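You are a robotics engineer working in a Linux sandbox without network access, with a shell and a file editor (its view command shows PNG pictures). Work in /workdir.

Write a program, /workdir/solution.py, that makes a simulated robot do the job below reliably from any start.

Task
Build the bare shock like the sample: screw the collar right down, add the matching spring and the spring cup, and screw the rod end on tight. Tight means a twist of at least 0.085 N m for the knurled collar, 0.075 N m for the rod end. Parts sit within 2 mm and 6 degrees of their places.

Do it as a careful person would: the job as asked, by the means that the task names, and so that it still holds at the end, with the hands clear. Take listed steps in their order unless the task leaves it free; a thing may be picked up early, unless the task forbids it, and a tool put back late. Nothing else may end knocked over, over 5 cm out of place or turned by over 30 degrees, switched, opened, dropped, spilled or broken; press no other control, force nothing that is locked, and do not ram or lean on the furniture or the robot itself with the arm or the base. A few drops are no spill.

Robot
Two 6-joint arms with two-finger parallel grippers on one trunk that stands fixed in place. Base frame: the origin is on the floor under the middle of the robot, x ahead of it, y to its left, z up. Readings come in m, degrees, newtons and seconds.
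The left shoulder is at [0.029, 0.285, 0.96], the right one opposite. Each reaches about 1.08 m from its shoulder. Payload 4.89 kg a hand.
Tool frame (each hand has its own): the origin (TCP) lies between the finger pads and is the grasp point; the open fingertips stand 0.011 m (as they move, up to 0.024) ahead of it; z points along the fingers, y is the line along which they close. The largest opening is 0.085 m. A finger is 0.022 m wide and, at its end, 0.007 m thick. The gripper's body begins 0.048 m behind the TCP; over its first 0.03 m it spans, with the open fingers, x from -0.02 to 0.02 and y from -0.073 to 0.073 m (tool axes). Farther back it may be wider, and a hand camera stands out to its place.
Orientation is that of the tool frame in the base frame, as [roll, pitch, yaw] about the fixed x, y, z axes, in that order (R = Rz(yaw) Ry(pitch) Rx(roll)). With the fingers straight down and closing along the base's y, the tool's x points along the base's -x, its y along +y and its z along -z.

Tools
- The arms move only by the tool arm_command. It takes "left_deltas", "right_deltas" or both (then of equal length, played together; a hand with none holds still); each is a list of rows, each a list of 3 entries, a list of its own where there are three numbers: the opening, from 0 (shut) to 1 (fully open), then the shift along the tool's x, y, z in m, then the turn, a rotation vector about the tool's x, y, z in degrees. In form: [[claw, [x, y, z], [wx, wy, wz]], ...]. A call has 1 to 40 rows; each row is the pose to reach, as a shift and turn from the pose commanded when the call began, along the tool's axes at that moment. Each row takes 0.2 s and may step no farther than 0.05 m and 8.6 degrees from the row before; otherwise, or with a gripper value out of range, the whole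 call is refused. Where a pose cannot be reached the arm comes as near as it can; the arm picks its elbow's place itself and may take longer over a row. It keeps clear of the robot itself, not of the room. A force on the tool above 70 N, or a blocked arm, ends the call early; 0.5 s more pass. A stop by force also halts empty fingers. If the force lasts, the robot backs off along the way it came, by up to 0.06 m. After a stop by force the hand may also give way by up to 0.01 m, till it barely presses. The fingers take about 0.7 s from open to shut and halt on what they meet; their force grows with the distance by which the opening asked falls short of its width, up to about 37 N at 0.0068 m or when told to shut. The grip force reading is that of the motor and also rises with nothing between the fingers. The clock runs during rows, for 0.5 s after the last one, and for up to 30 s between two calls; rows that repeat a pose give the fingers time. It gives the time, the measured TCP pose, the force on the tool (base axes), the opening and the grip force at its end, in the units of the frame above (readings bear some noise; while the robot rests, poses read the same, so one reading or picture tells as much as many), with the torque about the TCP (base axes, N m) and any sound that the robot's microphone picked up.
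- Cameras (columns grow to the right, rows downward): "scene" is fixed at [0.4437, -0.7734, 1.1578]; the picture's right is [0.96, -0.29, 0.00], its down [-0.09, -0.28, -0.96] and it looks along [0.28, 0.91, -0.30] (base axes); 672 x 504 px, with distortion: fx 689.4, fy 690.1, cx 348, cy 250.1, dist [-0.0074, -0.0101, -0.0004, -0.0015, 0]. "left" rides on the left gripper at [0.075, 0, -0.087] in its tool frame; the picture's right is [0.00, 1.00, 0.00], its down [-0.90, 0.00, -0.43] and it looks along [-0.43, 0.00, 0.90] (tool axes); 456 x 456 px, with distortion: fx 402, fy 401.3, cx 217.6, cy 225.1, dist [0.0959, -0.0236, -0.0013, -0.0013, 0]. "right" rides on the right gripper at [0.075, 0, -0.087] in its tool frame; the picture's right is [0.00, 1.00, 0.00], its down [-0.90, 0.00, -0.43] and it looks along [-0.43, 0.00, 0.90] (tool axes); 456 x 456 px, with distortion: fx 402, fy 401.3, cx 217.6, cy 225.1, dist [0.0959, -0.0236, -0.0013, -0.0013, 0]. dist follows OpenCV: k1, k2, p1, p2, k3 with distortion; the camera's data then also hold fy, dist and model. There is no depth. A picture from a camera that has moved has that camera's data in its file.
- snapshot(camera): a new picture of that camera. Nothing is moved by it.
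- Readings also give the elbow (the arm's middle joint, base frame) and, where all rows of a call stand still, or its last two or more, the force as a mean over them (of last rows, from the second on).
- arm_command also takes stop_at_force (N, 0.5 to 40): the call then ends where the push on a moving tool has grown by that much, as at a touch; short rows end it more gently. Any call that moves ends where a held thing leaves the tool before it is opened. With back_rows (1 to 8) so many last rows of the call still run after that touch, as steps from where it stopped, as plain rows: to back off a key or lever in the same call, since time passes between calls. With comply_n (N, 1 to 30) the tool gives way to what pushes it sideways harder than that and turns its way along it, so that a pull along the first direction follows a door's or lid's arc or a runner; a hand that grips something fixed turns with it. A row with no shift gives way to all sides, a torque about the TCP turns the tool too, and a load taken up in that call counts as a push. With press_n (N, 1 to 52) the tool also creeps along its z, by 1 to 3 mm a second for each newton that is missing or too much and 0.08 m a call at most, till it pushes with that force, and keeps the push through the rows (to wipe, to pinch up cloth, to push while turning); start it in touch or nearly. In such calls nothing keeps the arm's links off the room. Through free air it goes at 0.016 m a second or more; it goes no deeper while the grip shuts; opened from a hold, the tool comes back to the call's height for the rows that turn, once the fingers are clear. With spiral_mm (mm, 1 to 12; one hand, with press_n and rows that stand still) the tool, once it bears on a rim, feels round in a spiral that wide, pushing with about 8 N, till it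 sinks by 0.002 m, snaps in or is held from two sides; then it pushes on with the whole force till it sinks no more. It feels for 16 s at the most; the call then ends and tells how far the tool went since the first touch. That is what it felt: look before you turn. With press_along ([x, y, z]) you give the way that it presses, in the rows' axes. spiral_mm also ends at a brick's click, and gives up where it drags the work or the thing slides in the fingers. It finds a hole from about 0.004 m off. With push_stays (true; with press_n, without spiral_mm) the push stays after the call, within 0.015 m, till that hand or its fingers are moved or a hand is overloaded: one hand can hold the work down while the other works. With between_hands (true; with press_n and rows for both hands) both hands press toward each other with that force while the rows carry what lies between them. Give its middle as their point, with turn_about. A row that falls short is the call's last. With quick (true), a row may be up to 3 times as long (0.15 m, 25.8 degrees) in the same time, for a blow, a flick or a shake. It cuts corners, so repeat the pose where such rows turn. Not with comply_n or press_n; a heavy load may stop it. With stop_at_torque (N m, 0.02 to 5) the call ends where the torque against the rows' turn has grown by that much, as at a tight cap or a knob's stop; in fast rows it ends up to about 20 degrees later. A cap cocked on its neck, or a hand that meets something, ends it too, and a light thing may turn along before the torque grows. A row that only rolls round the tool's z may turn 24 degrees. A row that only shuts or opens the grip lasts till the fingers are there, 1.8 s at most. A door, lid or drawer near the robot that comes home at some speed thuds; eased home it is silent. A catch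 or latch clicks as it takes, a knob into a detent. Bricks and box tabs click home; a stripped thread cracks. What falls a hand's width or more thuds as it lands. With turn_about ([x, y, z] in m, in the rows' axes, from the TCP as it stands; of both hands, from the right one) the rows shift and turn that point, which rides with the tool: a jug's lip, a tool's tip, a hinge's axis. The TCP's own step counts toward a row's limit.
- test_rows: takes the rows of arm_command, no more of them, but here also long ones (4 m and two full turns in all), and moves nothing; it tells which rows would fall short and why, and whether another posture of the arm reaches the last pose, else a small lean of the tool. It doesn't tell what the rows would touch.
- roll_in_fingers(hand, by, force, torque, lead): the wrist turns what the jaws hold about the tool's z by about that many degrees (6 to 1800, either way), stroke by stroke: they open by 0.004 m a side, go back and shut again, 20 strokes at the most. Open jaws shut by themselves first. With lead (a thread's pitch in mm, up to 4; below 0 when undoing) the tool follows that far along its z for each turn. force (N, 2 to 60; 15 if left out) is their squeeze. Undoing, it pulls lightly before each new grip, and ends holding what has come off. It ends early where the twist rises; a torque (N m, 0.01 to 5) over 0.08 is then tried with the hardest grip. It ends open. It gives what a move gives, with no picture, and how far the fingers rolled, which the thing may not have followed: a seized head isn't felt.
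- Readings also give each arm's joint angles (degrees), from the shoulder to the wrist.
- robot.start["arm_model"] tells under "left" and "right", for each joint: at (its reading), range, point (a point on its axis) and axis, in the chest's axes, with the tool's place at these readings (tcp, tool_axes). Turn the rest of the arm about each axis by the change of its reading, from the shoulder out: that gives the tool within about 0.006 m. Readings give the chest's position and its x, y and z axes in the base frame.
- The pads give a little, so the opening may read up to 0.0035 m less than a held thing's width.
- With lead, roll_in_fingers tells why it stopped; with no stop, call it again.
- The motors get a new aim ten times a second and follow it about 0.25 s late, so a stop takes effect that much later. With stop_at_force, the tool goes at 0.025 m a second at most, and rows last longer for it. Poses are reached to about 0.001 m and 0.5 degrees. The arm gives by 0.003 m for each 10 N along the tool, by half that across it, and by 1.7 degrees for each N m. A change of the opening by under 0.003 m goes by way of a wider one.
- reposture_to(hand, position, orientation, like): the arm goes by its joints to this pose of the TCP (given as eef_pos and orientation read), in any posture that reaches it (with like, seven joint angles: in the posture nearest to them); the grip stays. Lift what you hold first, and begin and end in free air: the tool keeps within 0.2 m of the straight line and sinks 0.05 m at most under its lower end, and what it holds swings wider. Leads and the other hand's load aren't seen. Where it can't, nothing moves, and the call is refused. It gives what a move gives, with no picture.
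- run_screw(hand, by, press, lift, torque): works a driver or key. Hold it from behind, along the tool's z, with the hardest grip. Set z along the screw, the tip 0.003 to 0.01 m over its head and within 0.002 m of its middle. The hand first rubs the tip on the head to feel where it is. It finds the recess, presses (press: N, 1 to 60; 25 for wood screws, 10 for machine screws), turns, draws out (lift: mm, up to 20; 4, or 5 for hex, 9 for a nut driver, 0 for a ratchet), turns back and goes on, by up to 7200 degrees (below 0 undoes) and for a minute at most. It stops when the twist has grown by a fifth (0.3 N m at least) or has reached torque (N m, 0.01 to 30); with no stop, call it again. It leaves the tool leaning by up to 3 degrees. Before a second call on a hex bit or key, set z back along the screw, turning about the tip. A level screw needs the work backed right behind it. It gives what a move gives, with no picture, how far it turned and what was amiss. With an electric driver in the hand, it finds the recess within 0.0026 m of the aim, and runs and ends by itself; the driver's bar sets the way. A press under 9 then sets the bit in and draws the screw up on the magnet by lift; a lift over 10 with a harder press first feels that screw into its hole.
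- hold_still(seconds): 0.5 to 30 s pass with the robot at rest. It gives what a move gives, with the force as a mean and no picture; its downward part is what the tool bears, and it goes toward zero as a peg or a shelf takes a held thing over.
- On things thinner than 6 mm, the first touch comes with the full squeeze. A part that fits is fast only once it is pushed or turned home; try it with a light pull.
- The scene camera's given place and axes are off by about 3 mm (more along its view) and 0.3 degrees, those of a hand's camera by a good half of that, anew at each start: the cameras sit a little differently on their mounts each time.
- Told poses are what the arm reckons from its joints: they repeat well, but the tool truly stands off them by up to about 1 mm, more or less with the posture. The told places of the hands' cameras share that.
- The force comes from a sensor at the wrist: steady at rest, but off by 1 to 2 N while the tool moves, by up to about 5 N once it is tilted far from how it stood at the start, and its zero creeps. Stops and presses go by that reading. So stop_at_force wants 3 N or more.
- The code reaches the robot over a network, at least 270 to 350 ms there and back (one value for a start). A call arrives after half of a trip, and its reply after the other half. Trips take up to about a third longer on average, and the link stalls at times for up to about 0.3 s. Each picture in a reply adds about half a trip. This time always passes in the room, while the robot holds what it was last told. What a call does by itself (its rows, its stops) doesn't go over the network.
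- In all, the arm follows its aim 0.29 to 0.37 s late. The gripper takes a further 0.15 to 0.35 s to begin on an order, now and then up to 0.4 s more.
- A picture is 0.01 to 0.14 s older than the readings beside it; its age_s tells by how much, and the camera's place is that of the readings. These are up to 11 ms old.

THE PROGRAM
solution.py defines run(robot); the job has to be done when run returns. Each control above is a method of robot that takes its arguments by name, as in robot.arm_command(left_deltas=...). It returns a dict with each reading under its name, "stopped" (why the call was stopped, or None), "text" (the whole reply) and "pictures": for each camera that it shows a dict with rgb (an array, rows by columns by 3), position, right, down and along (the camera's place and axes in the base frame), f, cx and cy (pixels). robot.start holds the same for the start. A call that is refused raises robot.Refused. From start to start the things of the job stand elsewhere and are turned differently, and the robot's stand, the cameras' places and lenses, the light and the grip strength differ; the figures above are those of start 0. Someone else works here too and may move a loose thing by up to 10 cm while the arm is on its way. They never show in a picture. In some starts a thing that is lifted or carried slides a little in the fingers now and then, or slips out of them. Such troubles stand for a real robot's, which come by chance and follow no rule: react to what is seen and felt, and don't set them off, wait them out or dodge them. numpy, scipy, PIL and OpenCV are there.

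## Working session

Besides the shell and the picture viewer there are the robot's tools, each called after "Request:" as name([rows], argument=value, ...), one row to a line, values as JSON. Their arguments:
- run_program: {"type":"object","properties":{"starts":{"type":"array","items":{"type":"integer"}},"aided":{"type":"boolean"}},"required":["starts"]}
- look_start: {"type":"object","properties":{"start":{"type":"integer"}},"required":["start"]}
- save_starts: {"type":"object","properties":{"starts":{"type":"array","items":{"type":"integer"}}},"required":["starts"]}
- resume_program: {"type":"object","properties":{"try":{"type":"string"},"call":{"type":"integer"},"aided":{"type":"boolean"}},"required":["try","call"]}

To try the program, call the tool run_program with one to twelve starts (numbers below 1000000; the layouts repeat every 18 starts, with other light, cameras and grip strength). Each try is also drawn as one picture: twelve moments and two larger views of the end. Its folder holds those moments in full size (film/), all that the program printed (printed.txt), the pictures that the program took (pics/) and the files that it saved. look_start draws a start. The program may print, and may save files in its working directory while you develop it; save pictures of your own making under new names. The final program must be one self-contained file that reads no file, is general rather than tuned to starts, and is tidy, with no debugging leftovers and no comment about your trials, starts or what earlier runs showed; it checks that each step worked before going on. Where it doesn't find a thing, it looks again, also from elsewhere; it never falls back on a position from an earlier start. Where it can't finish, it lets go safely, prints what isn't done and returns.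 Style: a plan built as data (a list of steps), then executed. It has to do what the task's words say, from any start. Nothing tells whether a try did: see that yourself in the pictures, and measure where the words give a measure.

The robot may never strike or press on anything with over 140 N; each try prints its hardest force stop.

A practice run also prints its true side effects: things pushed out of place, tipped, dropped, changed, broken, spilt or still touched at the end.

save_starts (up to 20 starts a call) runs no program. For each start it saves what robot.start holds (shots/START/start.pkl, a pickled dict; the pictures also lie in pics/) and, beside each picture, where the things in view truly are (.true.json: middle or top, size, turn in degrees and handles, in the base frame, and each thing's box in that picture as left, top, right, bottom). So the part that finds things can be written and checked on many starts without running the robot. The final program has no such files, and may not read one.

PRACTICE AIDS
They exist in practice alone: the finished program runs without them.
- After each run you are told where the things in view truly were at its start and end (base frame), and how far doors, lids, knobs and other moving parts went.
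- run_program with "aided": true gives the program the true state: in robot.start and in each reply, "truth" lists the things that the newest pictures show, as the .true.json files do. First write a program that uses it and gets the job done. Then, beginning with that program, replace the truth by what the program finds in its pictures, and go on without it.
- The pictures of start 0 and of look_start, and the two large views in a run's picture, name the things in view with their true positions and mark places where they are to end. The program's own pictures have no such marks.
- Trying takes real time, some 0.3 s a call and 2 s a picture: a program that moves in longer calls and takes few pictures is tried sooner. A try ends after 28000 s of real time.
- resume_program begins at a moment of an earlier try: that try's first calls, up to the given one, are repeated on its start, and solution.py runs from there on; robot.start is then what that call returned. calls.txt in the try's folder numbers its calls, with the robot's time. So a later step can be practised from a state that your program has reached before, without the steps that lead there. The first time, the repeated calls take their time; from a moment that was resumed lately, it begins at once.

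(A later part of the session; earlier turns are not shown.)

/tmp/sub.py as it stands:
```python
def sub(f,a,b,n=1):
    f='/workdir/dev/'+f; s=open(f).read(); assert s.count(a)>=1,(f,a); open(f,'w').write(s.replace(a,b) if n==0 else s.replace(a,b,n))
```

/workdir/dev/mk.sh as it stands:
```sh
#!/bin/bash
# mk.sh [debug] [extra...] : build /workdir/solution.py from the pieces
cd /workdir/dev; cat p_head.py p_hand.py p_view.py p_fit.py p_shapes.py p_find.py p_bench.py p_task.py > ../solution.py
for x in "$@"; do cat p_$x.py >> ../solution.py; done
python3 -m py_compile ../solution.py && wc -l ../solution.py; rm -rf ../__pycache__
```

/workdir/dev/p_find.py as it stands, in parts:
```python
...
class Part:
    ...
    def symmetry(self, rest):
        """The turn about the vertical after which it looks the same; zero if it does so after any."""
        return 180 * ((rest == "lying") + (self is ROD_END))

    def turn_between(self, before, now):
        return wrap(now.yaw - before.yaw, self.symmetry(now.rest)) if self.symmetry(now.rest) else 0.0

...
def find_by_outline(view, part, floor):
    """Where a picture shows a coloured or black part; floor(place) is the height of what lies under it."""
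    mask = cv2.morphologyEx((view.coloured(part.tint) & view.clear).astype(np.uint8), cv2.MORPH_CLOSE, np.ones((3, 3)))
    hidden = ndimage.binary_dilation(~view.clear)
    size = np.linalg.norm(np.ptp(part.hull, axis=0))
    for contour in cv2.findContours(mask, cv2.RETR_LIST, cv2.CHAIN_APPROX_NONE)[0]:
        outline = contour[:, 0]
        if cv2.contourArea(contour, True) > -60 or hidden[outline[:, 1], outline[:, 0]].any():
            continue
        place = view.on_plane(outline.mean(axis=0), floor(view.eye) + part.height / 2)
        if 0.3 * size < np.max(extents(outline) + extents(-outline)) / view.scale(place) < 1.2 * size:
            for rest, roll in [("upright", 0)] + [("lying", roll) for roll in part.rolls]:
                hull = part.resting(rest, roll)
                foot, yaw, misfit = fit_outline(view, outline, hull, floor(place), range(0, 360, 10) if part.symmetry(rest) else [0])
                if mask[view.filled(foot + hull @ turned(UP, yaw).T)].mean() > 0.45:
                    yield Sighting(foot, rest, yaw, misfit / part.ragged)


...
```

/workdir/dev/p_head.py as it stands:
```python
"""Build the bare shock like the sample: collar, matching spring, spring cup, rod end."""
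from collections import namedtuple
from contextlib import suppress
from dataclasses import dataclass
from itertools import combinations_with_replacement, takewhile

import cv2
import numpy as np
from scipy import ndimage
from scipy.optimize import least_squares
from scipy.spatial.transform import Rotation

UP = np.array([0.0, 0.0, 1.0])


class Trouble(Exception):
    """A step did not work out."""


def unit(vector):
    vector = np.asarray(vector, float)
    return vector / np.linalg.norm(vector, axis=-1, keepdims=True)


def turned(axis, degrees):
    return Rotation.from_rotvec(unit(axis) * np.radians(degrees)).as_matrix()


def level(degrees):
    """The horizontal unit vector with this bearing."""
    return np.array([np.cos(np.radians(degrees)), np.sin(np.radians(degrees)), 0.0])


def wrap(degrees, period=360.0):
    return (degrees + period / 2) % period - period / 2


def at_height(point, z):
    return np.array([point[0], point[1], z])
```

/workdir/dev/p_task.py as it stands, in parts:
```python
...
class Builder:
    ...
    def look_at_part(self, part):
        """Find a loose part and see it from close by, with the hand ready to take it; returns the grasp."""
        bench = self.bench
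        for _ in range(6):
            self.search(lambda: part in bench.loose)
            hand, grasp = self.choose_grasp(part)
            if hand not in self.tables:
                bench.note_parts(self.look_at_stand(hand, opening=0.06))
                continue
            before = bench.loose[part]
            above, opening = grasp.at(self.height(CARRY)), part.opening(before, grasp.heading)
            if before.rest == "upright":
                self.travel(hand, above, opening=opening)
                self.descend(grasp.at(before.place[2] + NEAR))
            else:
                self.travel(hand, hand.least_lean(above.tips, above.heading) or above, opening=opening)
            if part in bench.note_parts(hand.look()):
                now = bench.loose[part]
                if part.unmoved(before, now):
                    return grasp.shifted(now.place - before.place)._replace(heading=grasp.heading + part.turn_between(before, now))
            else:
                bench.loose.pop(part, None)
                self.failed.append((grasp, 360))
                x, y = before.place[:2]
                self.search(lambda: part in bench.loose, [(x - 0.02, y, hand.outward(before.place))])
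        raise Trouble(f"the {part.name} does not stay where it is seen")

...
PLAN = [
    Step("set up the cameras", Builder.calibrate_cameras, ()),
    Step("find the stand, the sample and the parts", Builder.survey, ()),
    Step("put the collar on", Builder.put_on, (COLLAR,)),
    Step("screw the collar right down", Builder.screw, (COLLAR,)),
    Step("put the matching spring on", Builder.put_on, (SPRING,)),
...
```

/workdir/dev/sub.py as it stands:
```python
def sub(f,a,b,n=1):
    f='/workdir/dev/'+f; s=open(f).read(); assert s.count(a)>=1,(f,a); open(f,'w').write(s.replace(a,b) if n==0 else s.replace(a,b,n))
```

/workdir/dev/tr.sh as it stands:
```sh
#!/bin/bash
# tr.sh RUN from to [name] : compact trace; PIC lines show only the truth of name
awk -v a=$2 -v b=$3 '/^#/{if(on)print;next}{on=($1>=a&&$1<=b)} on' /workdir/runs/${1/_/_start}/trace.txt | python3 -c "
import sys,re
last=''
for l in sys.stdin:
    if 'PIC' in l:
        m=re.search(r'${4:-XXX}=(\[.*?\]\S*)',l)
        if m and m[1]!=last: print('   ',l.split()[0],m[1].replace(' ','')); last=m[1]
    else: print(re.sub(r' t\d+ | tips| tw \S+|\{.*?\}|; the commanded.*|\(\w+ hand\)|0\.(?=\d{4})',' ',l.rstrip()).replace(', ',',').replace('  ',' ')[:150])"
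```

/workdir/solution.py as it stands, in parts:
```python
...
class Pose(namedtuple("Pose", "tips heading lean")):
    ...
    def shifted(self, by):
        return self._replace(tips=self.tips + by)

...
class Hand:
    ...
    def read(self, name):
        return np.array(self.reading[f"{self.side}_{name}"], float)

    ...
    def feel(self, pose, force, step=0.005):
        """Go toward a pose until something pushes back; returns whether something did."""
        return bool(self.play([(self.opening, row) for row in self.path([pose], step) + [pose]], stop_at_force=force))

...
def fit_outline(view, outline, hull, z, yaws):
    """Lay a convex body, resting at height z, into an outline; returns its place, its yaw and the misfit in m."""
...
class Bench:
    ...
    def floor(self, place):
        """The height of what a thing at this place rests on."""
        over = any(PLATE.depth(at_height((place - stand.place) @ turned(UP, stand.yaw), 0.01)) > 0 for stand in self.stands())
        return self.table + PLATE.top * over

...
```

```bash
cd /workdir/dev; ./tr.sh 028_102 383 450 "rod end" | cut -c1-125
```

```text
383 r move<take<put_on  7965 - 0433 7950 hd 57.6 ln 10.3 w 0224 F [0.3,-0.7,0.3] 
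384 r feel<descend<take  7964 - 0448 7443 hd 57.7 ln 10.3 w 0224 F [0.0,-0.6,0.4]  
385 r grip<take<put_on  7963 - 0449 7443 hd 57.7 ln 9.8 w 0108 F [0.4,-0.8,0.7] 
    386 [0.798,-0.044,0.752]/62.0/0
387 r move<carry<look_at_stand  8774 - 0359 8480 hd 36.2 ln 9.9 w 0000 F [0.1,-1.4,0.8]  stopped in row 13 : the held thing l
## put the rod end on: the right hand was stopped: stopped in row 13 : the held thing left the tool 
388 r move<rise<let_go  8771 - 0361 8692 hd 36.2 ln 9.9 w 0000 F [0.6,-1.1,-0.3] 
389 r move<travel<shock_shows  8860 - 0483 8703 hd 24.0 ln 26.1 w 0605 F [1.4,-1.9,-0.1] 
    390 [0.849,-0.023,0.746]/104.0/87
391 r move<travel<shock_shows  9025 - 0666 8699 hd 59.1 ln 25.8 w 0605 F [1.1,-1.8,-0.4] 
393 r move<travel<shock_shows  8839 - 0244 8690 hd -10.9 ln 26.4 w 0605 F [1.0,-1.9,-0.4] 
395 r move<park<travel  4503 - 5254 1.0010 hd 0.2 ln -0.1 w 0605 F [0.4,0.0,-0.4] 
396 l move<travel<search  6494 1196 9587 hd -27.0 ln 9.6 w 0852 F [-0.2,0.9,0.3] 
397 l move<travel<search  7703 1202 9608 hd -0.1 ln 0.2 w 0852 F [-0.7,-0.1,0.5] 
399 l move<travel<look_at_stand  9236 - 0309 8707 hd -27.3 ln 16.1 w 0605 F [0.2,0.1,1.0] 
401 l move<travel<look_at_part  8503 - 0212 8713 hd -77.0 ln 1.9 w 0244 F [0.7,0.3,1.3] 
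403 l move<take<put_on  8498 - 0215 8709 hd -76.9 ln 30.0 w 0244 F [1.2,0.1,-0.2] 
404 l feel<descend<take  8502 - 0220 7464 hd -76.9 ln 30.0 w 0244 F [-0.2,0.3,1.4]  
405 l grip<take<put_on  8503 - 0219 7467 hd -76.9 ln 30.0 w 0104 F [1.2,0.3,0.7] 
    406 [0.85,-0.023,0.747]/46.0/87
407 l move<rise<travel  8497 - 0221 8707 hd -76.9 ln 30.0 w 0104 F [0.7,0.6,-1.0] 
    408 [0.85,-0.023,0.871]/46.0/87
409 l move<travel<set_down  8348 - 0550 8713 hd 168.5 ln -60.0 w 0104 F [-0.1,1.3,1.3] 
    410 [0.834,-0.055,0.869]/-16.0/3
411 l feel<set_down<take  8350 - 0552 7539 hd 168.6 ln -59.9 w 0104 F [0.2,2.0,3.1]  stopped in row 25 : the force on the too
    412 [0.834,-0.055,0.752]/-16.0/3
413 l move<set_down<take  8349 - 0555 7549 hd 168.6 ln -59.9 w 0104 F [0.0,2.1,1.0] 
    414 [0.834,-0.055,0.753]/-16.0/3
415 l grip<release<set_down  8349 - 0555 7550 hd 168.6 ln -59.9 w 0200 F [0.2,2.1,0.8] 
416 l move<rise<set_down  8348 - 0551 8711 hd 168.6 ln -59.9 w 0200 F [-0.7,1.7,1.3] 
417 l move<park<travel  4500 5250 9994 hd 0.2 ln 0.1 w 0200 F [0.2,0.1,0.9] 
418 l move<park<travel  4504 5253 9994 hd 0.1 ln -0.1 w 0200 F [0.1,-0.2,1.7] 
419 r move<travel<search  6939 - 0549 9613 hd 29.8 ln 9.8 w 0852 F [0.1,-0.9,0.6] 
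420 r move<travel<search  8145 - 0547 9605 hd 0.1 ln -0.2 w 0852 F [0.0,-0.9,0.2] 
    421 [0.834,-0.055,0.752]/-14.0/0
422 r move<travel<look_at_part  8331 - 0544 8705 hd -25.0 ln 10.0 w 0216 F [0.0,-0.7,0.3] 
423 r feel<descend<look_at_part  8338 - 0544 7949 hd -25.0 ln 10.0 w 0216 F [0.4,-0.6,0.6]  
425 r move<take<put_on  8335 - 0551 7947 hd -20.0 ln 10.0 w 0216 F [0.2,-0.6,0.3] 
426 r feel<descend<take  8321 - 0538 7439 hd -20.0 ln 10.0 w 0216 F [0.4,0.1,0.1]  
427 r grip<take<put_on  8321 - 0538 7441 hd -20.0 ln 10.0 w 0108 F [0.3,-0.3,0.2] 
    428 [0.834,-0.054,0.752]/-14.0/0
429 r move<carry<look_at_stand  9228 - 0312 8707 hd 24.1 ln 10.0 w 0108 F [0.4,-1.1,0.0] 
    430 [0.925,-0.031,0.878]/30.0/0
432 r move<put_on<put_on  9227 - 0315 8405 hd 24.1 ln 10.0 w 0108 F [0.3,-1.1,0.4] 
    433 [0.924,-0.031,0.848]/30.0/0
434 r feel<push_home<put_on  9225 - 0321 8314 hd 24.0 ln 10.1 w 0108 F [0.3,-0.9,0.6]  stopped in row 8 : the force on the to
    435 [0.924,-0.032,0.839]/32.0/0
436 r grip<release<put_on  9225 - 0321 8314 hd 24.1 ln 10.1 w 0200 F [0.2,-1.2,0.1] 
437 r move<rise<travel  9222 - 0322 8698 hd 24.1 ln 10.1 w 0200 F [0.4,-0.8,0.1] 
438 r move<travel<shock_shows  8870 - 0484 8702 hd 24.0 ln 26.2 w 0601 F [1.2,-2.4,-0.5] 
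440 r move<travel<look_at_stand  9231 - 0317 8691 hd 24.3 ln 9.8 w 0212 F [0.3,-1.2,-0.2] 
442 r move<travel<screw  9234 - 0315 8702 hd 24.3 ln 16.0 w 0212 F [0.7,-1.9,-0.3] 
443 r feel<descend<screw  9236 - 0313 8400 hd 23.8 ln 16.0 w 0212 F [0.8,-1.8,-0.5]  
444 r move<screw  9236 - 0312 8402 hd 23.8 ln 16.0 w 0212 F [0.8,-1.6,-0.4] 
445 r grip<screw  9236 - 0313 8401 hd 23.8 ln 16.0 w 0068 F [0.8,-2.4,-0.5] 
446 r move<screw  9235 - 0313 8401 hd 23.8 ln 16.1 w 0068 F [0.2,-2.4,4.0] 
447 r move<turn_part<screw  9236 - 0319 8399 hd -20.6 ln 16.0 w 0072 F [0.4,-0.6,3.7] 
448 r move<screw  9236 - 0319 8399 hd -20.5 ln 16.1 w 0068 F [0.4,-1.1,-0.3] 
449 r grip<screw  9236 - 0319 8399 hd -20.5 ln 16.1 w 0208 F [0.4,-0.5,-0.2] 
450 r move<screw  9234 - 0323 8402 hd 69.2 ln 15.9 w 0208 F [0.6,-1.3,-0.6] 
```

```bash
cd /workdir/dev; ./mk.sh; cd ..; grep -nE "open\(|pickle|truth|debug|TODO|import (os|sys|time)|note\(" solution.py; echo "--- comments"; grep -nE "#" solution.py | cut -c1-150; echo "--- long lines"; awk 'length>130{print NR": "length}' solution.py; python3 -m pyflakes solution.py 2>&1 | head; python3 - <<'E'
import ast,re
s=open('/workdir/solution.py').read(); t=ast.parse(s)
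names=[n.name for n in ast.walk(t) if isinstance(n,(ast.FunctionDef,ast.ClassDef))]+[x.id for n in t.body if isinstance(n,ast.Assign) for x in n.targets if isinstance(x,ast.Name)]+[a.asname or a.name for n in t.body if isinstance(n,(ast.Import,ast.ImportFrom)) for a in n.names]
print('unused:',[n for n in set(names) if len(re.findall(r'\b%s\b'%re.escape(n),s))<2])
E
```

```text
1280 ../solution.py
--- comments
42:# ---------------------------------------------------------------- the hands
45:TIP = 0.024             # the nearly shut fingertips stand this far ahead of the TCP
46:PAD = 0.011             # half the width of a finger
48:WRIST_RANGE = 160.0     # the roll that is used to either side of the wrist's middle
161:        if free:    # in free air the measured pose tells what is being commanded, which a stop leaves uncertain
218:# ---------------------------------------------------------------- pictures
304:# ---------------------------------------------------------------- fitting shapes to pictures
480:# ---------------------------------------------------------------- the things of the job
554:# While a part is screwed, the fingertips hold it so high over its foot and are aimed lower by the press, which keeps
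555:# the stand from turning along. Near its seat it turns by steps, under load by nudges, and once tight by extra nudges.
563:    hull: np.ndarray        # points on its outside
564:    solids: list            # what gives it edges in a picture
565:    width: float            # between the fingers
566:    hold: float             # the fingertips' height over its foot as it is carried
567:    entry: float            # its foot's height over the table where it meets the shock,
568:    seat: float             # where a push leaves it,
569:    home: float             # and where it belongs
570:    grip: float = 0.0       # the opening that is asked for to hold it
571:    ragged: float = 0.0006  # how far its outline in a picture may stray from its hull
572:    rolls: tuple = ()       # the turns about its axis with which it may lie on its side
573:    tint: object = None     # None for black and for bare metal
677:# ---------------------------------------------------------------- what is known of the bench
679:USUAL_TABLE = 0.74      # where the search for the table's height begins
771:        covered[:, :np.argmax(bare > bare.max() / 2) + 2] = False       # what is dark in front of the table is the floor
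793:# ---------------------------------------------------------------- the work
795:CARRY = 0.13            # the fingertips' height over the table on the way: above both shocks
796:LOW = 0.045             # that of a carried part's foot where only other parts are under it
797:NEAR = 0.055            # that of the fingertips for a close look at a loose part
798:MARGIN = 0.035          # by which a twist has to pass the one that is asked for
800:            (0.82, 0.17, -50), (0.82, -0.12, 60), (0.74, 0.05, -75), (0.74, -0.03, 75)]      # x, y, heading
802:# A part that has fallen over is taken at one lean, with the fingertips so far ahead of its middle, and let go at another.
806:Hold = namedtuple("Hold", "part foot origin")       # foot: from the fingertips, with the heading taken as zero
826:        self.tables = {}            # the table's height as each hand's camera measures it
827:        self.failed = []            # poses that were of no use, each with the turn that leads to a like one
828:        self.brought = set()        # the parts that have been carried toward the shock
829:        self.turns = {}             # how far each part has been screwed on
830:        self.last_heading = 0.0     # with which the newest part on the shock was let go
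832:    # ---- getting about
881:    # ---- looking
992:    # ---- taking parts and setting them down
1052:            # The forearm then comes as low as the table, so it has to stay in front of it.
1107:    # ---- putting parts on
1149:    # ---- screwing
1223:    # ---- ending
--- long lines
642: 133
984: 131
python3.13: No module named pyflakes
unused: ['run']
```

```bash
cd /workdir/dev; python3 - <<'E'
from sub import sub
sub('p_head.py','''"""Build the bare shock like the sample: collar, matching spring, spring cup, rod end."""
''','''"""Build the bare shock like the sample: collar, matching spring, spring cup, rod end.

The hand cameras find both stands and the parts, and the sample's spring gives the colour to match. Each part is
measured from close by, carried to the shock and pushed on by feel. The collar and the rod end are turned stroke by
stroke until the wrist feels them tight. PLAN lists the steps; each one ends with a look at its result and is begun
anew if it did not work.
"""
''')
sub('p_find.py','''                foot, yaw, misfit = fit_outline(view, outline, hull, floor(place), range(0, 360, 10) if part.symmetry(rest) else [0])
''','''                yaws = range(0, 360, 10) if part.symmetry(rest) else [0]
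                foot, yaw, misfit = fit_outline(view, outline, hull, floor(place), yaws)
''')
sub('p_task.py','''                    return grasp.shifted(now.place - before.place)._replace(heading=grasp.heading + part.turn_between(before, now))
''','''                    heading = grasp.heading + part.turn_between(before, now)
                    return grasp.shifted(now.place - before.place)._replace(heading=heading)
''')
E
./mk.sh; cp ../solution.py /workdir/dev/final_candidate_1.py.txt; md5sum ../solution.py
```

```text
1288 ../solution.py
9cb84353f5eccd5b58212388563b6910  ../solution.py
```

Request:
run_program(starts=[114,115,116,117,118,119,120,121,122,123])

```text
start 114: the program ran to its end; ended at 835 s after 396 calls; force stops 0; side effects: none; picture: runs/029_start114/film.png
truly, at the start (base frame, m): blue coil spring middle [0.79, 0.072, 0.756], turned 161.0 degrees; spring cup middle [0.851, 0.015, 0.745], turned -106.0 degrees; knurled collar middle [0.824, -0.04, 0.744], turned -161.0 degrees; rod end middle [0.813, 0.0, 0.752], turned 116.0 degrees; left tow shackle middle [0.872, -0.36, 0.827], turned to 0.0 degrees (shut 0.0, open 100.0); left front truck wheel middle [0.804, -0.456, 0.793], turned to 0.0 degrees (shut 0.0, open 360.0); right tow shackle middle [0.928, -0.36, 0.827], turned to 0.0 degrees (shut 0.0, open 100.0)
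truly, at the end (base frame, m): blue coil spring middle [0.925, -0.031, 0.8], turned 162.0 degrees; spring cup middle [0.925, -0.031, 0.818], turned -103.0 degrees; knurled collar middle [0.925, -0.031, 0.78], turned 134.0 degrees; rod end middle [0.925, -0.031, 0.835], turned -117.0 degrees; left front truck wheel middle [0.804, -0.456, 0.793], turned to 0.0 degrees (shut 0.0, open 360.0)
truly, parts that move: left tow shackle turns from 0 (shut) to 100 (open) degrees: 0 at the start, 0 to 0 on the way, 0 at the end; left front truck wheel turns from 0 (shut) to 360 (open) degrees: 0 at the start, 0 to 0 on the way, 0 at the end; right tow shackle turns from 0 (shut) to 100 (open) degrees: 0 at the start, 0 to 0 on the way, 0 at the end; throttle lever slides from -22 (shut) to 22 (open) mm: -0 at the start, -0 to -0 on the way, -0 at the end; transmitter power switch turns from -12 (shut) to 12 (open) degrees: -12 at the start, -12 to -12 on the way, -12 at the end; steering wheel turns from -35 (shut) to 35 (open) degrees: -0 at the start, -0 to -0 on the way, -0 at the end
The collar is down and tight: 0.149 N m after 4.0 turns.
The rod end is down and tight: 0.157 N m after 6.4 turns.
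The shock is built.

start 115: the program ran to its end; ended at 522 s after 234 calls; force stops 0; side effects: none; picture: runs/029_start115/film.png
truly, at the start (base frame, m): blue coil spring middle [0.708, 0.067, 0.756], turned -77.0 degrees; spring cup middle [0.729, -0.004, 0.745], turned -169.0 degrees; knurled collar middle [0.889, -0.092, 0.744], turned 117.0 degrees; rod end middle [0.813, -0.062, 0.752], turned -109.0 degrees; left tow shackle middle [0.772, -0.31, 0.827], turned to 0.0 degrees (shut 0.0, open 100.0); left front truck wheel middle [0.704, -0.406, 0.793], turned to 0.0 degrees (shut 0.0, open 360.0); tie rod middle [0.788, -0.374, 0.806], slid to 0.0 (shut -0.008, open 0.008); temperature dial middle [0.862, -0.252, 0.816], turned to 0.0 degrees (shut 0.0, open 240.0); yellow coil spring middle [0.737, 0.108, 0.756], turned -20.0 degrees; sandpaper sheet middle [0.783, -0.246, 0.741], its own corners [[0.806, -0.194, 0.74], [0.727, -0.237, 0.74], [0.76, -0.298, 0.74], [0.839, -0.256, 0.74]], 100% lying open; model truck middle [0.8, -0.56, 0.834], turned -90.0 degrees; truck body shell middle [0.8, -0.583, 0.892], turned -90.0 degrees; soldering station switch middle [0.844, -0.204, 0.762], turned to -12.0 degrees (shut -12.0, open 12.0); battery pack middle [0.778, -0.59, 0.834], turned -90.0 degrees; right front truck wheel middle [0.896, -0.406, 0.793], turned to 0.0 degrees (shut 0.0, open 360.0); sample shock middle [0.826, 0.155, 0.794], turned -90.0 degrees
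truly, at the end (base frame, m): blue coil spring middle [0.827, 0.019, 0.8], turned -99.0 degrees; spring cup middle [0.827, 0.02, 0.818], turned 179.0 degrees; knurled collar middle [0.827, 0.02, 0.78], turned 69.0 degrees; rod end middle [0.827, 0.02, 0.835], turned -168.0 degrees; left front truck wheel middle [0.704, -0.406, 0.793], turned to 0.0 degrees (shut 0.0, open 360.0); truck body shell middle [0.8, -0.583, 0.892], turned -90.0 degrees; left rear truck wheel middle [0.704, -0.731, 0.793], turned to 0.0 degrees (shut 0.0, open 360.0); model truck middle [0.8, -0.56, 0.834], turned -90.0 degrees; small screw middle [0.747, -0.568, 0.742], turned -70.0 degrees; long nose pliers middle [0.725, -0.667, 0.744], turned -90.0 degrees; tie rod middle [0.788, -0.374, 0.806], slid to 0.0 (shut -0.008, open 0.008); left tow shackle middle [0.772, -0.31, 0.827], turned to 0.0 degrees (shut 0.0, open 100.0); long nose pliers handle middle [0.751, -0.706, 0.745], turned to 0.0 degrees (shut -4.0, open 24.0)
truly, parts that move: left tow shackle turns from 0 (shut) to 100 (open) degrees: 0 at the start, 0 to 0 on the way, 0 at the end; left front truck wheel turns from 0 (shut) to 360 (open) degrees: 0 at the start, 0 to 0 on the way, 0 at the end; tie rod slides from -8 (shut) to 8 (open) mm: 0 at the start, 0 to 0 on the way, 0 at the end; temperature dial turns from 0 (shut) to 240 (open) degrees: 0 at the start, 0 to 0 on the way, 0 at the end; soldering station switch turns from -12 (shut) to 12 (open) degrees: -12 at the start, -12 to -12 on the way, -12 at the end; right front truck wheel turns from 0 (shut) to 360 (open) degrees: 0 at the start, 0 to 0 on the way, 0 at the end; left rear truck wheel turns from 0 (shut) to 360 (open) degrees: 0 at the start, 0 to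 0 on the way, 0 at the end; long nose pliers handle turns from -4 (shut) to 24 (open) degrees: 0 at the start, 0 to 0 on the way, 0 at the end
The collar is down and tight: 0.145 N m after 4.0 turns.
The rod end is down and tight: 0.144 N m after 6.4 turns.
The shock is built.

start 116: the program ran to its end; ended at 481 s after 224 calls; force stops 0; side effects: none; picture: runs/029_start116/film.png
truly, at the start (base frame, m): blue coil spring middle [0.766, 0.015, 0.756], turned 111.0 degrees; spring cup middle [0.906, -0.027, 0.745], turned -84.0 degrees; knurled collar middle [0.806, -0.04, 0.744], turned -8.0 degrees; rod end middle [0.817, 0.011, 0.752], turned 141.0 degrees; left tow shackle middle [0.822, -0.26, 0.827], turned to 0.0 degrees (shut 0.0, open 100.0); left front truck wheel middle [0.754, -0.356, 0.793], turned to 0.0 degrees (shut 0.0, open 360.0); yellow coil spring middle [0.787, 0.158, 0.756], turned -20.0 degrees; tie rod middle [0.838, -0.324, 0.806], slid to 0.0 (shut -0.008, open 0.008); sandpaper sheet middle [0.833, -0.196, 0.741], its own corners [[0.856, -0.144, 0.74], [0.777, -0.187, 0.74], [0.81, -0.248, 0.74], [0.889, -0.206, 0.74]], 100% lying open; soldering station switch middle [0.894, -0.154, 0.762], turned to -12.0 degrees (shut -12.0, open 12.0); sample shock middle [0.876, 0.205, 0.794], turned -90.0 degrees
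truly, at the end (base frame, m): blue coil spring middle [0.875, 0.07, 0.8], turned 114.0 degrees; spring cup middle [0.875, 0.07, 0.818], turned -84.0 degrees; knurled collar middle [0.875, 0.07, 0.78], turned 30.0 degrees; rod end middle [0.875, 0.07, 0.835], turned -75.0 degrees; left rear truck wheel middle [0.754, -0.681, 0.793], turned to 0.0 degrees (shut 0.0, open 360.0); left front truck wheel middle [0.754, -0.356, 0.793], turned to 0.0 degrees (shut 0.0, open 360.0); truck body shell middle [0.85, -0.533, 0.892], turned -90.0 degrees; long nose pliers middle [0.776, -0.617, 0.744], turned -90.0 degrees; small screw middle [0.797, -0.518, 0.742], turned -70.0 degrees
truly, parts that move: left tow shackle turns from 0 (shut) to 100 (open) degrees: 0 at the start, 0 to 0 on the way, 0 at the end; left front truck wheel turns from 0 (shut) to 360 (open) degrees: 0 at the start, 0 to 0 on the way, 0 at the end; tie rod slides from -8 (shut) to 8 (open) mm: 0 at the start, 0 to 0 on the way, 0 at the end; soldering station switch turns from -12 (shut) to 12 (open) degrees: -12 at the start, -12 to -12 on the way, -12 at the end; left rear truck wheel turns from 0 (shut) to 360 (open) degrees: 0 at the start, 0 to 0 on the way, 0 at the end; transmitter power switch turns from -12 (shut) to 12 (open) degrees: -12 at the start, -12 to -12 on the way, -12 at the end; throttle lever slides from -22 (shut) to 22 (open) mm: -0 at the start, -0 to -0 on the way, -0 at the end; steering wheel turns from -35 (shut) to 35 (open) degrees: -0 at the start, -0 to -0 on the way, -0 at the end
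The collar is down and tight: 0.153 N m after 4.0 turns.
The rod end is down and tight: 0.136 N m after 6.4 turns.
The shock is built.

start 117: the program ran to its end; ended at 707 s after 332 calls; force stops 0; side effects: none; picture: runs/029_start117/film.png
truly, at the start (base frame, m): blue coil spring middle [0.737, 0.139, 0.756], turned -100.0 degrees; spring cup middle [0.765, 0.011, 0.745], turned -35.0 degrees; knurled collar middle [0.92, -0.078, 0.744], turned -56.0 degrees; rod end middle [0.872, -0.098, 0.752], turned 16.0 degrees; yellow coil spring middle [0.787, 0.108, 0.756], turned -20.0 degrees; left tow shackle middle [0.822, -0.31, 0.827], turned to 0.0 degrees (shut 0.0, open 100.0); left front truck wheel middle [0.754, -0.406, 0.793], turned to 0.0 degrees (shut 0.0, open 360.0); left steering knuckle middle [0.78, -0.403, 0.795], turned to 0.0 degrees (shut -14.0, open 14.0); tie rod middle [0.838, -0.374, 0.806], slid to 0.0 (shut -0.008, open 0.008); right tow shackle middle [0.878, -0.31, 0.827], turned to 0.0 degrees (shut 0.0, open 100.0); sample shock middle [0.876, 0.155, 0.794], turned -90.0 degrees; sandpaper sheet middle [0.833, -0.246, 0.741], its own corners [[0.856, -0.194, 0.74], [0.777, -0.237, 0.74], [0.81, -0.298, 0.74], [0.889, -0.256, 0.74]], 100% lying open
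truly, at the end (base frame, m): blue coil spring middle [0.876, 0.02, 0.8], turned -107.0 degrees; spring cup middle [0.876, 0.02, 0.818], turned -37.0 degrees; knurled collar middle [0.876, 0.02, 0.78], turned -62.0 degrees; rod end middle [0.876, 0.02, 0.835], turned -149.0 degrees; left front truck wheel middle [0.754, -0.406, 0.793], turned to 0.0 degrees (shut 0.0, open 360.0); left steering knuckle middle [0.78, -0.403, 0.795], turned to 0.0 degrees (shut -14.0, open 14.0); truck body shell middle [0.85, -0.583, 0.892], turned -90.0 degrees; small screw middle [0.797, -0.568, 0.742], turned -70.0 degrees; model truck middle [0.85, -0.56, 0.834], turned -90.0 degrees
truly, parts that move: left tow shackle turns from 0 (shut) to 100 (open) degrees: 0 at the start, 0 to 0 on the way, 0 at the end; left front truck wheel turns from 0 (shut) to 360 (open) degrees: 0 at the start, 0 to 0 on the way, 0 at the end; left steering knuckle turns from -14 (shut) to 14 (open) degrees: 0 at the start, 0 to 0 on the way, 0 at the end; tie rod slides from -8 (shut) to 8 (open) mm: 0 at the start, 0 to 0 on the way, 0 at the end; right tow shackle turns from 0 (shut) to 100 (open) degrees: 0 at the start, 0 to 0 on the way, 0 at the end; left rear truck wheel turns from 0 (shut) to 360 (open) degrees: 0 at the start, 0 to 0 on the way, 0 at the end; steering wheel turns from -35 (shut) to 35 (open) degrees: -0 at the start, -0 to -0 on the way, -0 at the end; temperature dial turns from 0 (shut) to 240 (open) degrees: 0 at the start, 0 to 0 on the way, 0 at the end
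The collar is down and tight: 0.128 N m after 4.0 turns.
The rod end is down and tight: 0.200 N m after 6.5 turns.
The shock is built.

start 118: the program ran to its end; ended at 713 s after 330 calls; force stops 0; side effects: none; picture: runs/029_start118/film.png
truly, at the start (base frame, m): blue coil spring middle [0.789, 0.046, 0.756], turned 73.0 degrees; spring cup middle [0.729, 0.128, 0.745], turned -161.0 degrees; knurled collar middle [0.81, -0.061, 0.744], turned -164.0 degrees; rod end middle [0.76, -0.075, 0.752], turned 71.0 degrees; left tow shackle middle [0.822, -0.31, 0.827], turned to 0.0 degrees (shut 0.0, open 100.0); left front truck wheel middle [0.754, -0.406, 0.793], turned to 0.0 degrees (shut 0.0, open 360.0); left steering knuckle middle [0.78, -0.403, 0.795], turned to 0.0 degrees (shut -14.0, open 14.0); right tow shackle middle [0.878, -0.31, 0.827], turned to 0.0 degrees (shut 0.0, open 100.0); tie rod middle [0.838, -0.374, 0.806], slid to 0.0 (shut -0.008, open 0.008); temperature dial middle [0.912, -0.252, 0.816], turned to 0.0 degrees (shut 0.0, open 240.0); sandpaper sheet middle [0.833, -0.246, 0.741], its own corners [[0.856, -0.194, 0.74], [0.777, -0.237, 0.74], [0.81, -0.298, 0.74], [0.889, -0.256, 0.74]], 100% lying open; soldering station switch middle [0.894, -0.204, 0.762], turned to -12.0 degrees (shut -12.0, open 12.0); right steering knuckle middle [0.92, -0.403, 0.795], turned to 0.0 degrees (shut -14.0, open 14.0); model truck middle [0.85, -0.56, 0.834], turned -90.0 degrees; yellow coil spring middle [0.787, 0.108, 0.756], turned -20.0 degrees; truck body shell middle [0.85, -0.583, 0.892], turned -90.0 degrees
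truly, at the end (base frame, m): blue coil spring middle [0.877, 0.02, 0.8], turned 84.0 degrees; spring cup middle [0.876, 0.02, 0.818], turned -170.0 degrees; knurled collar middle [0.876, 0.02, 0.78], turned -163.0 degrees; rod end middle [0.876, 0.02, 0.835], turned -17.0 degrees; left front truck wheel middle [0.754, -0.406, 0.793], turned to 0.0 degrees (shut 0.0, open 360.0); left steering knuckle middle [0.78, -0.403, 0.795], turned to 0.0 degrees (shut -14.0, open 14.0); truck body shell middle [0.85, -0.583, 0.892], turned -90.0 degrees; left rear truck wheel middle [0.754, -0.731, 0.793], turned to 0.0 degrees (shut 0.0, open 360.0); small screw middle [0.797, -0.568, 0.742], turned -70.0 degrees; model truck middle [0.85, -0.56, 0.834], turned -90.0 degrees
truly, parts that move: left tow shackle turns from 0 (shut) to 100 (open) degrees: 0 at the start, 0 to 0 on the way, 0 at the end; left front truck wheel turns from 0 (shut) to 360 (open) degrees: 0 at the start, 0 to 0 on the way, 0 at the end; left steering knuckle turns from -14 (shut) to 14 (open) degrees: 0 at the start, 0 to 0 on the way, 0 at the end; right tow shackle turns from 0 (shut) to 100 (open) degrees: 0 at the start, 0 to 0 on the way, 0 at the end; tie rod slides from -8 (shut) to 8 (open) mm: 0 at the start, 0 to 0 on the way, 0 at the end; temperature dial turns from 0 (shut) to 240 (open) degrees: 0 at the start, 0 to 0 on the way, 0 at the end; soldering station switch turns from -12 (shut) to 12 (open) degrees: -12 at the start, -12 to -12 on the way, -12 at the end; right steering knuckle turns from -14 (shut) to 14 (open) degrees: 0 at the start, 0 to 0 on the way, 0 at the end
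The collar is down and tight: 0.166 N m after 4.0 turns.
The rod end is down and tight: 0.196 N m after 6.5 turns.
The shock is built.

start 119: the program ran to its end; ended at 715 s after 328 calls; force stops 0; side effects: none; picture: runs/029_start119/film.png
truly, at the start (base frame, m): blue coil spring middle [0.766, -0.105, 0.756], turned -70.0 degrees; spring cup middle [0.772, 0.102, 0.745], turned 22.0 degrees; knurled collar middle [0.774, -0.057, 0.744], turned -146.0 degrees; rod end middle [0.815, -0.079, 0.752], turned -127.0 degrees; left tow shackle middle [0.822, -0.36, 0.827], turned to 0.0 degrees (shut 0.0, open 100.0); left front truck wheel middle [0.754, -0.456, 0.793], turned to 0.0 degrees (shut 0.0, open 360.0); left steering knuckle middle [0.78, -0.453, 0.795], turned to 0.0 degrees (shut -14.0, open 14.0); tie rod middle [0.838, -0.424, 0.806], slid to 0.0 (shut -0.008, open 0.008); right tow shackle middle [0.878, -0.36, 0.827], turned to 0.0 degrees (shut 0.0, open 100.0); model truck middle [0.85, -0.61, 0.834], turned -90.0 degrees; temperature dial middle [0.912, -0.302, 0.816], turned to 0.0 degrees (shut 0.0, open 240.0); truck body shell middle [0.85, -0.633, 0.892], turned -90.0 degrees; sandpaper sheet middle [0.833, -0.296, 0.741], its own corners [[0.856, -0.244, 0.74], [0.777, -0.287, 0.74], [0.81, -0.348, 0.74], [0.889, -0.306, 0.74]], 100% lying open; right steering knuckle middle [0.92, -0.453, 0.795], turned to 0.0 degrees (shut -14.0, open 14.0); battery pack middle [0.828, -0.64, 0.834], turned -90.0 degrees; right front truck wheel middle [0.946, -0.456, 0.793], turned to 0.0 degrees (shut 0.0, open 360.0)
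truly, at the end (base frame, m): blue coil spring middle [0.877, -0.028, 0.8], turned -77.0 degrees; spring cup middle [0.877, -0.028, 0.818], turned 94.0 degrees; knurled collar middle [0.877, -0.029, 0.78], turned -60.0 degrees; rod end middle [0.877, -0.029, 0.835], turned 57.0 degrees; left front truck wheel middle [0.754, -0.456, 0.793], turned to 0.0 degrees (shut 0.0, open 360.0); left steering knuckle middle [0.78, -0.453, 0.795], turned to 0.0 degrees (shut -14.0, open 14.0); truck body shell middle [0.85, -0.633, 0.892], turned -90.0 degrees
truly, parts that move: left tow shackle turns from 0 (shut) to 100 (open) degrees: 0 at the start, 0 to 0 on the way, 0 at the end; left front truck wheel turns from 0 (shut) to 360 (open) degrees: 0 at the start, 0 to 0 on the way, 0 at the end; left steering knuckle turns from -14 (shut) to 14 (open) degrees: 0 at the start, 0 to 0 on the way, 0 at the end; tie rod slides from -8 (shut) to 8 (open) mm: 0 at the start, 0 to 0 on the way, 0 at the end; right tow shackle turns from 0 (shut) to 100 (open) degrees: 0 at the start, 0 to 0 on the way, 0 at the end; temperature dial turns from 0 (shut) to 240 (open) degrees: 0 at the start, 0 to 0 on the way, 0 at the end; right steering knuckle turns from -14 (shut) to 14 (open) degrees: 0 at the start, 0 to 0 on the way, 0 at the end; right front truck wheel turns from 0 (shut) to 360 (open) degrees: 0 at the start, 0 to 0 on the way, 0 at the end
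The collar is down and tight: 0.204 N m after 4.1 turns.
The rod end is down and tight: 0.149 N m after 6.4 turns.
The shock is built.

start 120: the program ran to its end; ended at 818 s after 394 calls; force stops 0; side effects: none; picture: runs/029_start120/film.png
truly, at the start (base frame, m): blue coil spring middle [0.81, -0.119, 0.756], turned 12.0 degrees; spring cup middle [0.857, 0.008, 0.745], turned -79.0 degrees; knurled collar middle [0.857, -0.107, 0.744], turned 124.0 degrees; rod end middle [0.798, -0.044, 0.752], turned 71.0 degrees; left tow shackle middle [0.872, -0.36, 0.827], turned to 0.0 degrees (shut 0.0, open 100.0); left front truck wheel middle [0.804, -0.456, 0.793], turned to 0.0 degrees (shut 0.0, open 360.0); tie rod middle [0.888, -0.424, 0.806], slid to 0.0 (shut -0.008, open 0.008); right tow shackle middle [0.928, -0.36, 0.827], turned to 0.0 degrees (shut 0.0, open 100.0); sandpaper sheet middle [0.883, -0.296, 0.741], its own corners [[0.906, -0.244, 0.74], [0.827, -0.287, 0.74], [0.86, -0.348, 0.74], [0.939, -0.306, 0.74]], 100% lying open; temperature dial middle [0.962, -0.302, 0.816], turned to 0.0 degrees (shut 0.0, open 240.0); soldering station switch middle [0.944, -0.254, 0.762], turned to -12.0 degrees (shut -12.0, open 12.0); model truck middle [0.9, -0.61, 0.834], turned -90.0 degrees; right steering knuckle middle [0.97, -0.453, 0.795], turned to 0.0 degrees (shut -14.0, open 14.0); truck body shell middle [0.9, -0.633, 0.892], turned -90.0 degrees; right front truck wheel middle [0.996, -0.456, 0.793], turned to 0.0 degrees (shut 0.0, open 360.0); soldering station middle [1.067, -0.3, 0.794], turned -90.0 degrees
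truly, at the end (base frame, m): blue coil spring middle [0.925, -0.03, 0.8], turned 9.0 degrees; spring cup middle [0.925, -0.03, 0.818], turned -89.0 degrees; knurled collar middle [0.925, -0.03, 0.78], turned 124.0 degrees; rod end middle [0.925, -0.03, 0.835], turned -149.0 degrees; left front truck wheel middle [0.804, -0.456, 0.793], turned to 0.0 degrees (shut 0.0, open 360.0)
truly, parts that move: left tow shackle turns from 0 (shut) to 100 (open) degrees: 0 at the start, 0 to 0 on the way, 0 at the end; left front truck wheel turns from 0 (shut) to 360 (open) degrees: 0 at the start, 0 to 0 on the way, 0 at the end; tie rod slides from -8 (shut) to 8 (open) mm: 0 at the start, 0 to 0 on the way, 0 at the end; right tow shackle turns from 0 (shut) to 100 (open) degrees: 0 at the start, 0 to 0 on the way, 0 at the end; temperature dial turns from 0 (shut) to 240 (open) degrees: 0 at the start, 0 to 0 on the way, 0 at the end; soldering station switch turns from -12 (shut) to 12 (open) degrees: -12 at the start, -12 to -12 on the way, -12 at the end; right steering knuckle turns from -14 (shut) to 14 (open) degrees: 0 at the start, 0 to 0 on the way, 0 at the end; right front truck wheel turns from 0 (shut) to 360 (open) degrees: 0 at the start, 0 to 0 on the way, 0 at the end
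The collar is down and tight: 0.151 N m after 4.0 turns.
The rod end is down and tight: 0.209 N m after 6.5 turns.
The shock is built.

start 121: the program ran to its end; ended at 490 s after 230 calls; force stops 0; side effects: none; picture: runs/029_start121/film.png
truly, at the start (base frame, m): blue coil spring middle [0.758, 0.002, 0.756], turned 123.0 degrees; spring cup middle [0.75, -0.066, 0.745], turned -138.0 degrees; knurled collar middle [0.859, -0.137, 0.744], turned -174.0 degrees; rod end middle [0.809, -0.109, 0.752], turned 71.0 degrees; left tow shackle middle [0.822, -0.36, 0.827], turned to 0.0 degrees (shut 0.0, open 100.0); left front truck wheel middle [0.754, -0.456, 0.793], turned to 0.0 degrees (shut 0.0, open 360.0); left steering knuckle middle [0.78, -0.453, 0.795], turned to 0.0 degrees (shut -14.0, open 14.0); tie rod middle [0.838, -0.424, 0.806], slid to 0.0 (shut -0.008, open 0.008); right tow shackle middle [0.878, -0.36, 0.827], turned to 0.0 degrees (shut 0.0, open 100.0); yellow coil spring middle [0.787, 0.058, 0.756], turned -20.0 degrees; sandpaper sheet middle [0.833, -0.296, 0.741], its own corners [[0.856, -0.244, 0.74], [0.777, -0.287, 0.74], [0.81, -0.348, 0.74], [0.889, -0.306, 0.74]], 100% lying open; temperature dial middle [0.912, -0.302, 0.816], turned to 0.0 degrees (shut 0.0, open 240.0); soldering station switch middle [0.894, -0.254, 0.762], turned to -12.0 degrees (shut -12.0, open 12.0)
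truly, at the end (base frame, m): blue coil spring middle [0.877, -0.03, 0.8], turned 115.0 degrees; spring cup middle [0.877, -0.03, 0.818], turned -145.0 degrees; knurled collar middle [0.877, -0.03, 0.78], turned -123.0 degrees; rod end middle [0.877, -0.03, 0.835], turned -77.0 degrees; left front truck wheel middle [0.754, -0.456, 0.793], turned to 0.0 degrees (shut 0.0, open 360.0); left steering knuckle middle [0.78, -0.453, 0.795], turned to 0.0 degrees (shut -14.0, open 14.0); truck body shell middle [0.85, -0.633, 0.892], turned -90.0 degrees
truly, parts that move: left tow shackle turns from 0 (shut) to 100 (open) degrees: 0 at the start, 0 to 0 on the way, 0 at the end; left front truck wheel turns from 0 (shut) to 360 (open) degrees: 0 at the start, 0 to 0 on the way, 0 at the end; left steering knuckle turns from -14 (shut) to 14 (open) degrees: 0 at the start, 0 to 0 on the way, 0 at the end; tie rod slides from -8 (shut) to 8 (open) mm: 0 at the start, 0 to 0 on the way, 0 at the end; right tow shackle turns from 0 (shut) to 100 (open) degrees: 0 at the start, 0 to 0 on the way, 0 at the end; temperature dial turns from 0 (shut) to 240 (open) degrees: 0 at the start, 0 to 0 on the way, 0 at the end; soldering station switch turns from -12 (shut) to 12 (open) degrees: -12 at the start, -12 to -12 on the way, -12 at the end; steering wheel turns from -35 (shut) to 35 (open) degrees: -0 at the start, -0 to -0 on the way, -0 at the end
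The collar is down and tight: 0.132 N m after 4.1 turns.
The rod end is down and tight: 0.139 N m after 6.4 turns.
The shock is built.

start 122: the program ran to its end; ended at 487 s after 223 calls; force stops 0; side effects: none; picture: runs/029_start122/film.png
truly, at the start (base frame, m): blue coil spring middle [0.712, -0.107, 0.756], turned -118.0 degrees; spring cup middle [0.727, -0.055, 0.745], turned -125.0 degrees; knurled collar middle [0.849, -0.138, 0.744], turned -118.0 degrees; rod end middle [0.771, -0.094, 0.752], turned 112.0 degrees; left tow shackle middle [0.772, -0.36, 0.827], turned to 0.0 degrees (shut 0.0, open 100.0); right tow shackle middle [0.828, -0.36, 0.827], turned to 0.0 degrees (shut 0.0, open 100.0); left front truck wheel middle [0.704, -0.456, 0.793], turned to 0.0 degrees (shut 0.0, open 360.0); temperature dial middle [0.862, -0.302, 0.816], turned to 0.0 degrees (shut 0.0, open 240.0); yellow coil spring middle [0.737, 0.058, 0.756], turned -20.0 degrees; sample shock middle [0.826, 0.105, 0.794], turned -90.0 degrees; sandpaper sheet middle [0.783, -0.296, 0.741], its own corners [[0.806, -0.244, 0.74], [0.727, -0.287, 0.74], [0.76, -0.348, 0.74], [0.839, -0.306, 0.74]], 100% lying open; small screw middle [0.814, -0.331, 0.742], turned 10.0 degrees; soldering station switch middle [0.844, -0.254, 0.762], turned to -12.0 degrees (shut -12.0, open 12.0); model truck middle [0.8, -0.61, 0.834], turned -90.0 degrees; truck body shell middle [0.8, -0.633, 0.892], turned -90.0 degrees; soldering station middle [0.967, -0.3, 0.794], turned -90.0 degrees
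truly, at the end (base frame, m): blue coil spring middle [0.826, -0.03, 0.8], turned -119.0 degrees; spring cup middle [0.826, -0.03, 0.818], turned -120.0 degrees; knurled collar middle [0.826, -0.03, 0.78], turned -172.0 degrees; left front truck wheel middle [0.704, -0.456, 0.793], turned to 0.0 degrees (shut 0.0, open 360.0); truck body shell middle [0.8, -0.633, 0.892], turned -90.0 degrees; model truck middle [0.8, -0.61, 0.834], turned -90.0 degrees; small screw middle [0.747, -0.618, 0.742], turned -70.0 degrees; left rear truck wheel middle [0.704, -0.781, 0.793], turned to 0.0 degrees (shut 0.0, open 360.0); long nose pliers middle [0.725, -0.717, 0.744], turned -90.0 degrees
truly, parts that move: left tow shackle turns from 0 (shut) to 100 (open) degrees: 0 at the start, 0 to 0 on the way, 0 at the end; right tow shackle turns from 0 (shut) to 100 (open) degrees: 0 at the start, 0 to 0 on the way, 0 at the end; left front truck wheel turns from 0 (shut) to 360 (open) degrees: 0 at the start, 0 to 0 on the way, 0 at the end; temperature dial turns from 0 (shut) to 240 (open) degrees: 0 at the start, 0 to 0 on the way, 0 at the end; soldering station switch turns from -12 (shut) to 12 (open) degrees: -12 at the start, -12 to -12 on the way, -12 at the end; left rear truck wheel turns from 0 (shut) to 360 (open) degrees: 0 at the start, 0 to 0 on the way, 0 at the end; throttle lever slides from -22 (shut) to 22 (open) mm: -0 at the start, -0 to -0 on the way, -0 at the end; transmitter power switch turns from -12 (shut) to 12 (open) degrees: -12 at the start, -12 to -12 on the way, -12 at the end
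The collar is down and tight: 0.214 N m after 4.0 turns.
The rod end is down and tight: 0.168 N m after 6.5 turns.
The shock is built.

start 123: the program ran to its end; ended at 464 s after 216 calls; force stops 0; side effects: none; picture: runs/029_start123/film.png
truly, at the start (base frame, m): blue coil spring middle [0.714, 0.075, 0.756], turned 1.0 degrees; spring cup middle [0.71, 0.024, 0.745], turned -22.0 degrees; knurled collar middle [0.791, -0.029, 0.744], turned -123.0 degrees; rod end middle [0.745, -0.018, 0.752], turned 75.0 degrees; left front truck wheel middle [0.704, -0.356, 0.793], turned to 0.0 degrees (shut 0.0, open 360.0); left tow shackle middle [0.772, -0.26, 0.827], turned to 0.0 degrees (shut 0.0, open 100.0); left steering knuckle middle [0.73, -0.353, 0.795], turned to 0.0 degrees (shut -14.0, open 14.0); tie rod middle [0.788, -0.324, 0.806], slid to 0.0 (shut -0.008, open 0.008); right tow shackle middle [0.828, -0.26, 0.827], turned to 0.0 degrees (shut 0.0, open 100.0); sandpaper sheet middle [0.783, -0.196, 0.741], its own corners [[0.806, -0.144, 0.74], [0.727, -0.187, 0.74], [0.76, -0.248, 0.74], [0.839, -0.206, 0.74]], 100% lying open; temperature dial middle [0.862, -0.202, 0.816], turned to 0.0 degrees (shut 0.0, open 240.0); model truck middle [0.8, -0.51, 0.834], turned -90.0 degrees; yellow coil spring middle [0.737, 0.158, 0.756], turned -20.0 degrees; truck body shell middle [0.8, -0.533, 0.892], turned -90.0 degrees; sample shock middle [0.826, 0.205, 0.794], turned -90.0 degrees; soldering station switch middle [0.844, -0.154, 0.762], turned to -12.0 degrees (shut -12.0, open 12.0)
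truly, at the end (base frame, m): blue coil spring middle [0.827, 0.07, 0.8], turned 32.0 degrees; spring cup middle [0.827, 0.07, 0.818], turned -18.0 degrees; knurled collar middle [0.827, 0.07, 0.78], turned -102.0 degrees; rod end middle [0.827, 0.07, 0.835], turned 25.0 degrees; truck body shell middle [0.8, -0.533, 0.892], turned -90.0 degrees; left rear truck wheel middle [0.704, -0.681, 0.793], turned to 0.0 degrees (shut 0.0, open 360.0); left front truck wheel middle [0.704, -0.356, 0.793], turned to 0.0 degrees (shut 0.0, open 360.0); left steering knuckle middle [0.73, -0.353, 0.795], turned to 0.0 degrees (shut -14.0, open 14.0); long nose pliers middle [0.726, -0.617, 0.744], turned -90.0 degrees; model truck middle [0.8, -0.51, 0.834], turned -90.0 degrees; small screw middle [0.747, -0.518, 0.742], turned -70.0 degrees; long nose pliers handle middle [0.751, -0.656, 0.745], turned to 0.0 degrees (shut -4.0, open 24.0)
truly, parts that move: left front truck wheel turns from 0 (shut) to 360 (open) degrees: 0 at the start, 0 to 0 on the way, 0 at the end; left tow shackle turns from 0 (shut) to 100 (open) degrees: 0 at the start, 0 to 0 on the way, 0 at the end; left steering knuckle turns from -14 (shut) to 14 (open) degrees: 0 at the start, 0 to 0 on the way, 0 at the end; tie rod slides from -8 (shut) to 8 (open) mm: 0 at the start, 0 to 0 on the way, 0 at the end; right tow shackle turns from 0 (shut) to 100 (open) degrees: 0 at the start, 0 to 0 on the way, 0 at the end; temperature dial turns from 0 (shut) to 240 (open) degrees: 0 at the start, 0 to 0 on the way, 0 at the end; soldering station switch turns from -12 (shut) to 12 (open) degrees: -12 at the start, -12 to -12 on the way, -12 at the end; left rear truck wheel turns from 0 (shut) to 360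 (open) degrees: 0 at the start, 0 to 0 on the way, 0 at the end
The collar is down and tight: 0.165 N m after 4.1 turns.
The rod end is down and tight: 0.146 N m after 6.4 turns.
The shock is built.
```

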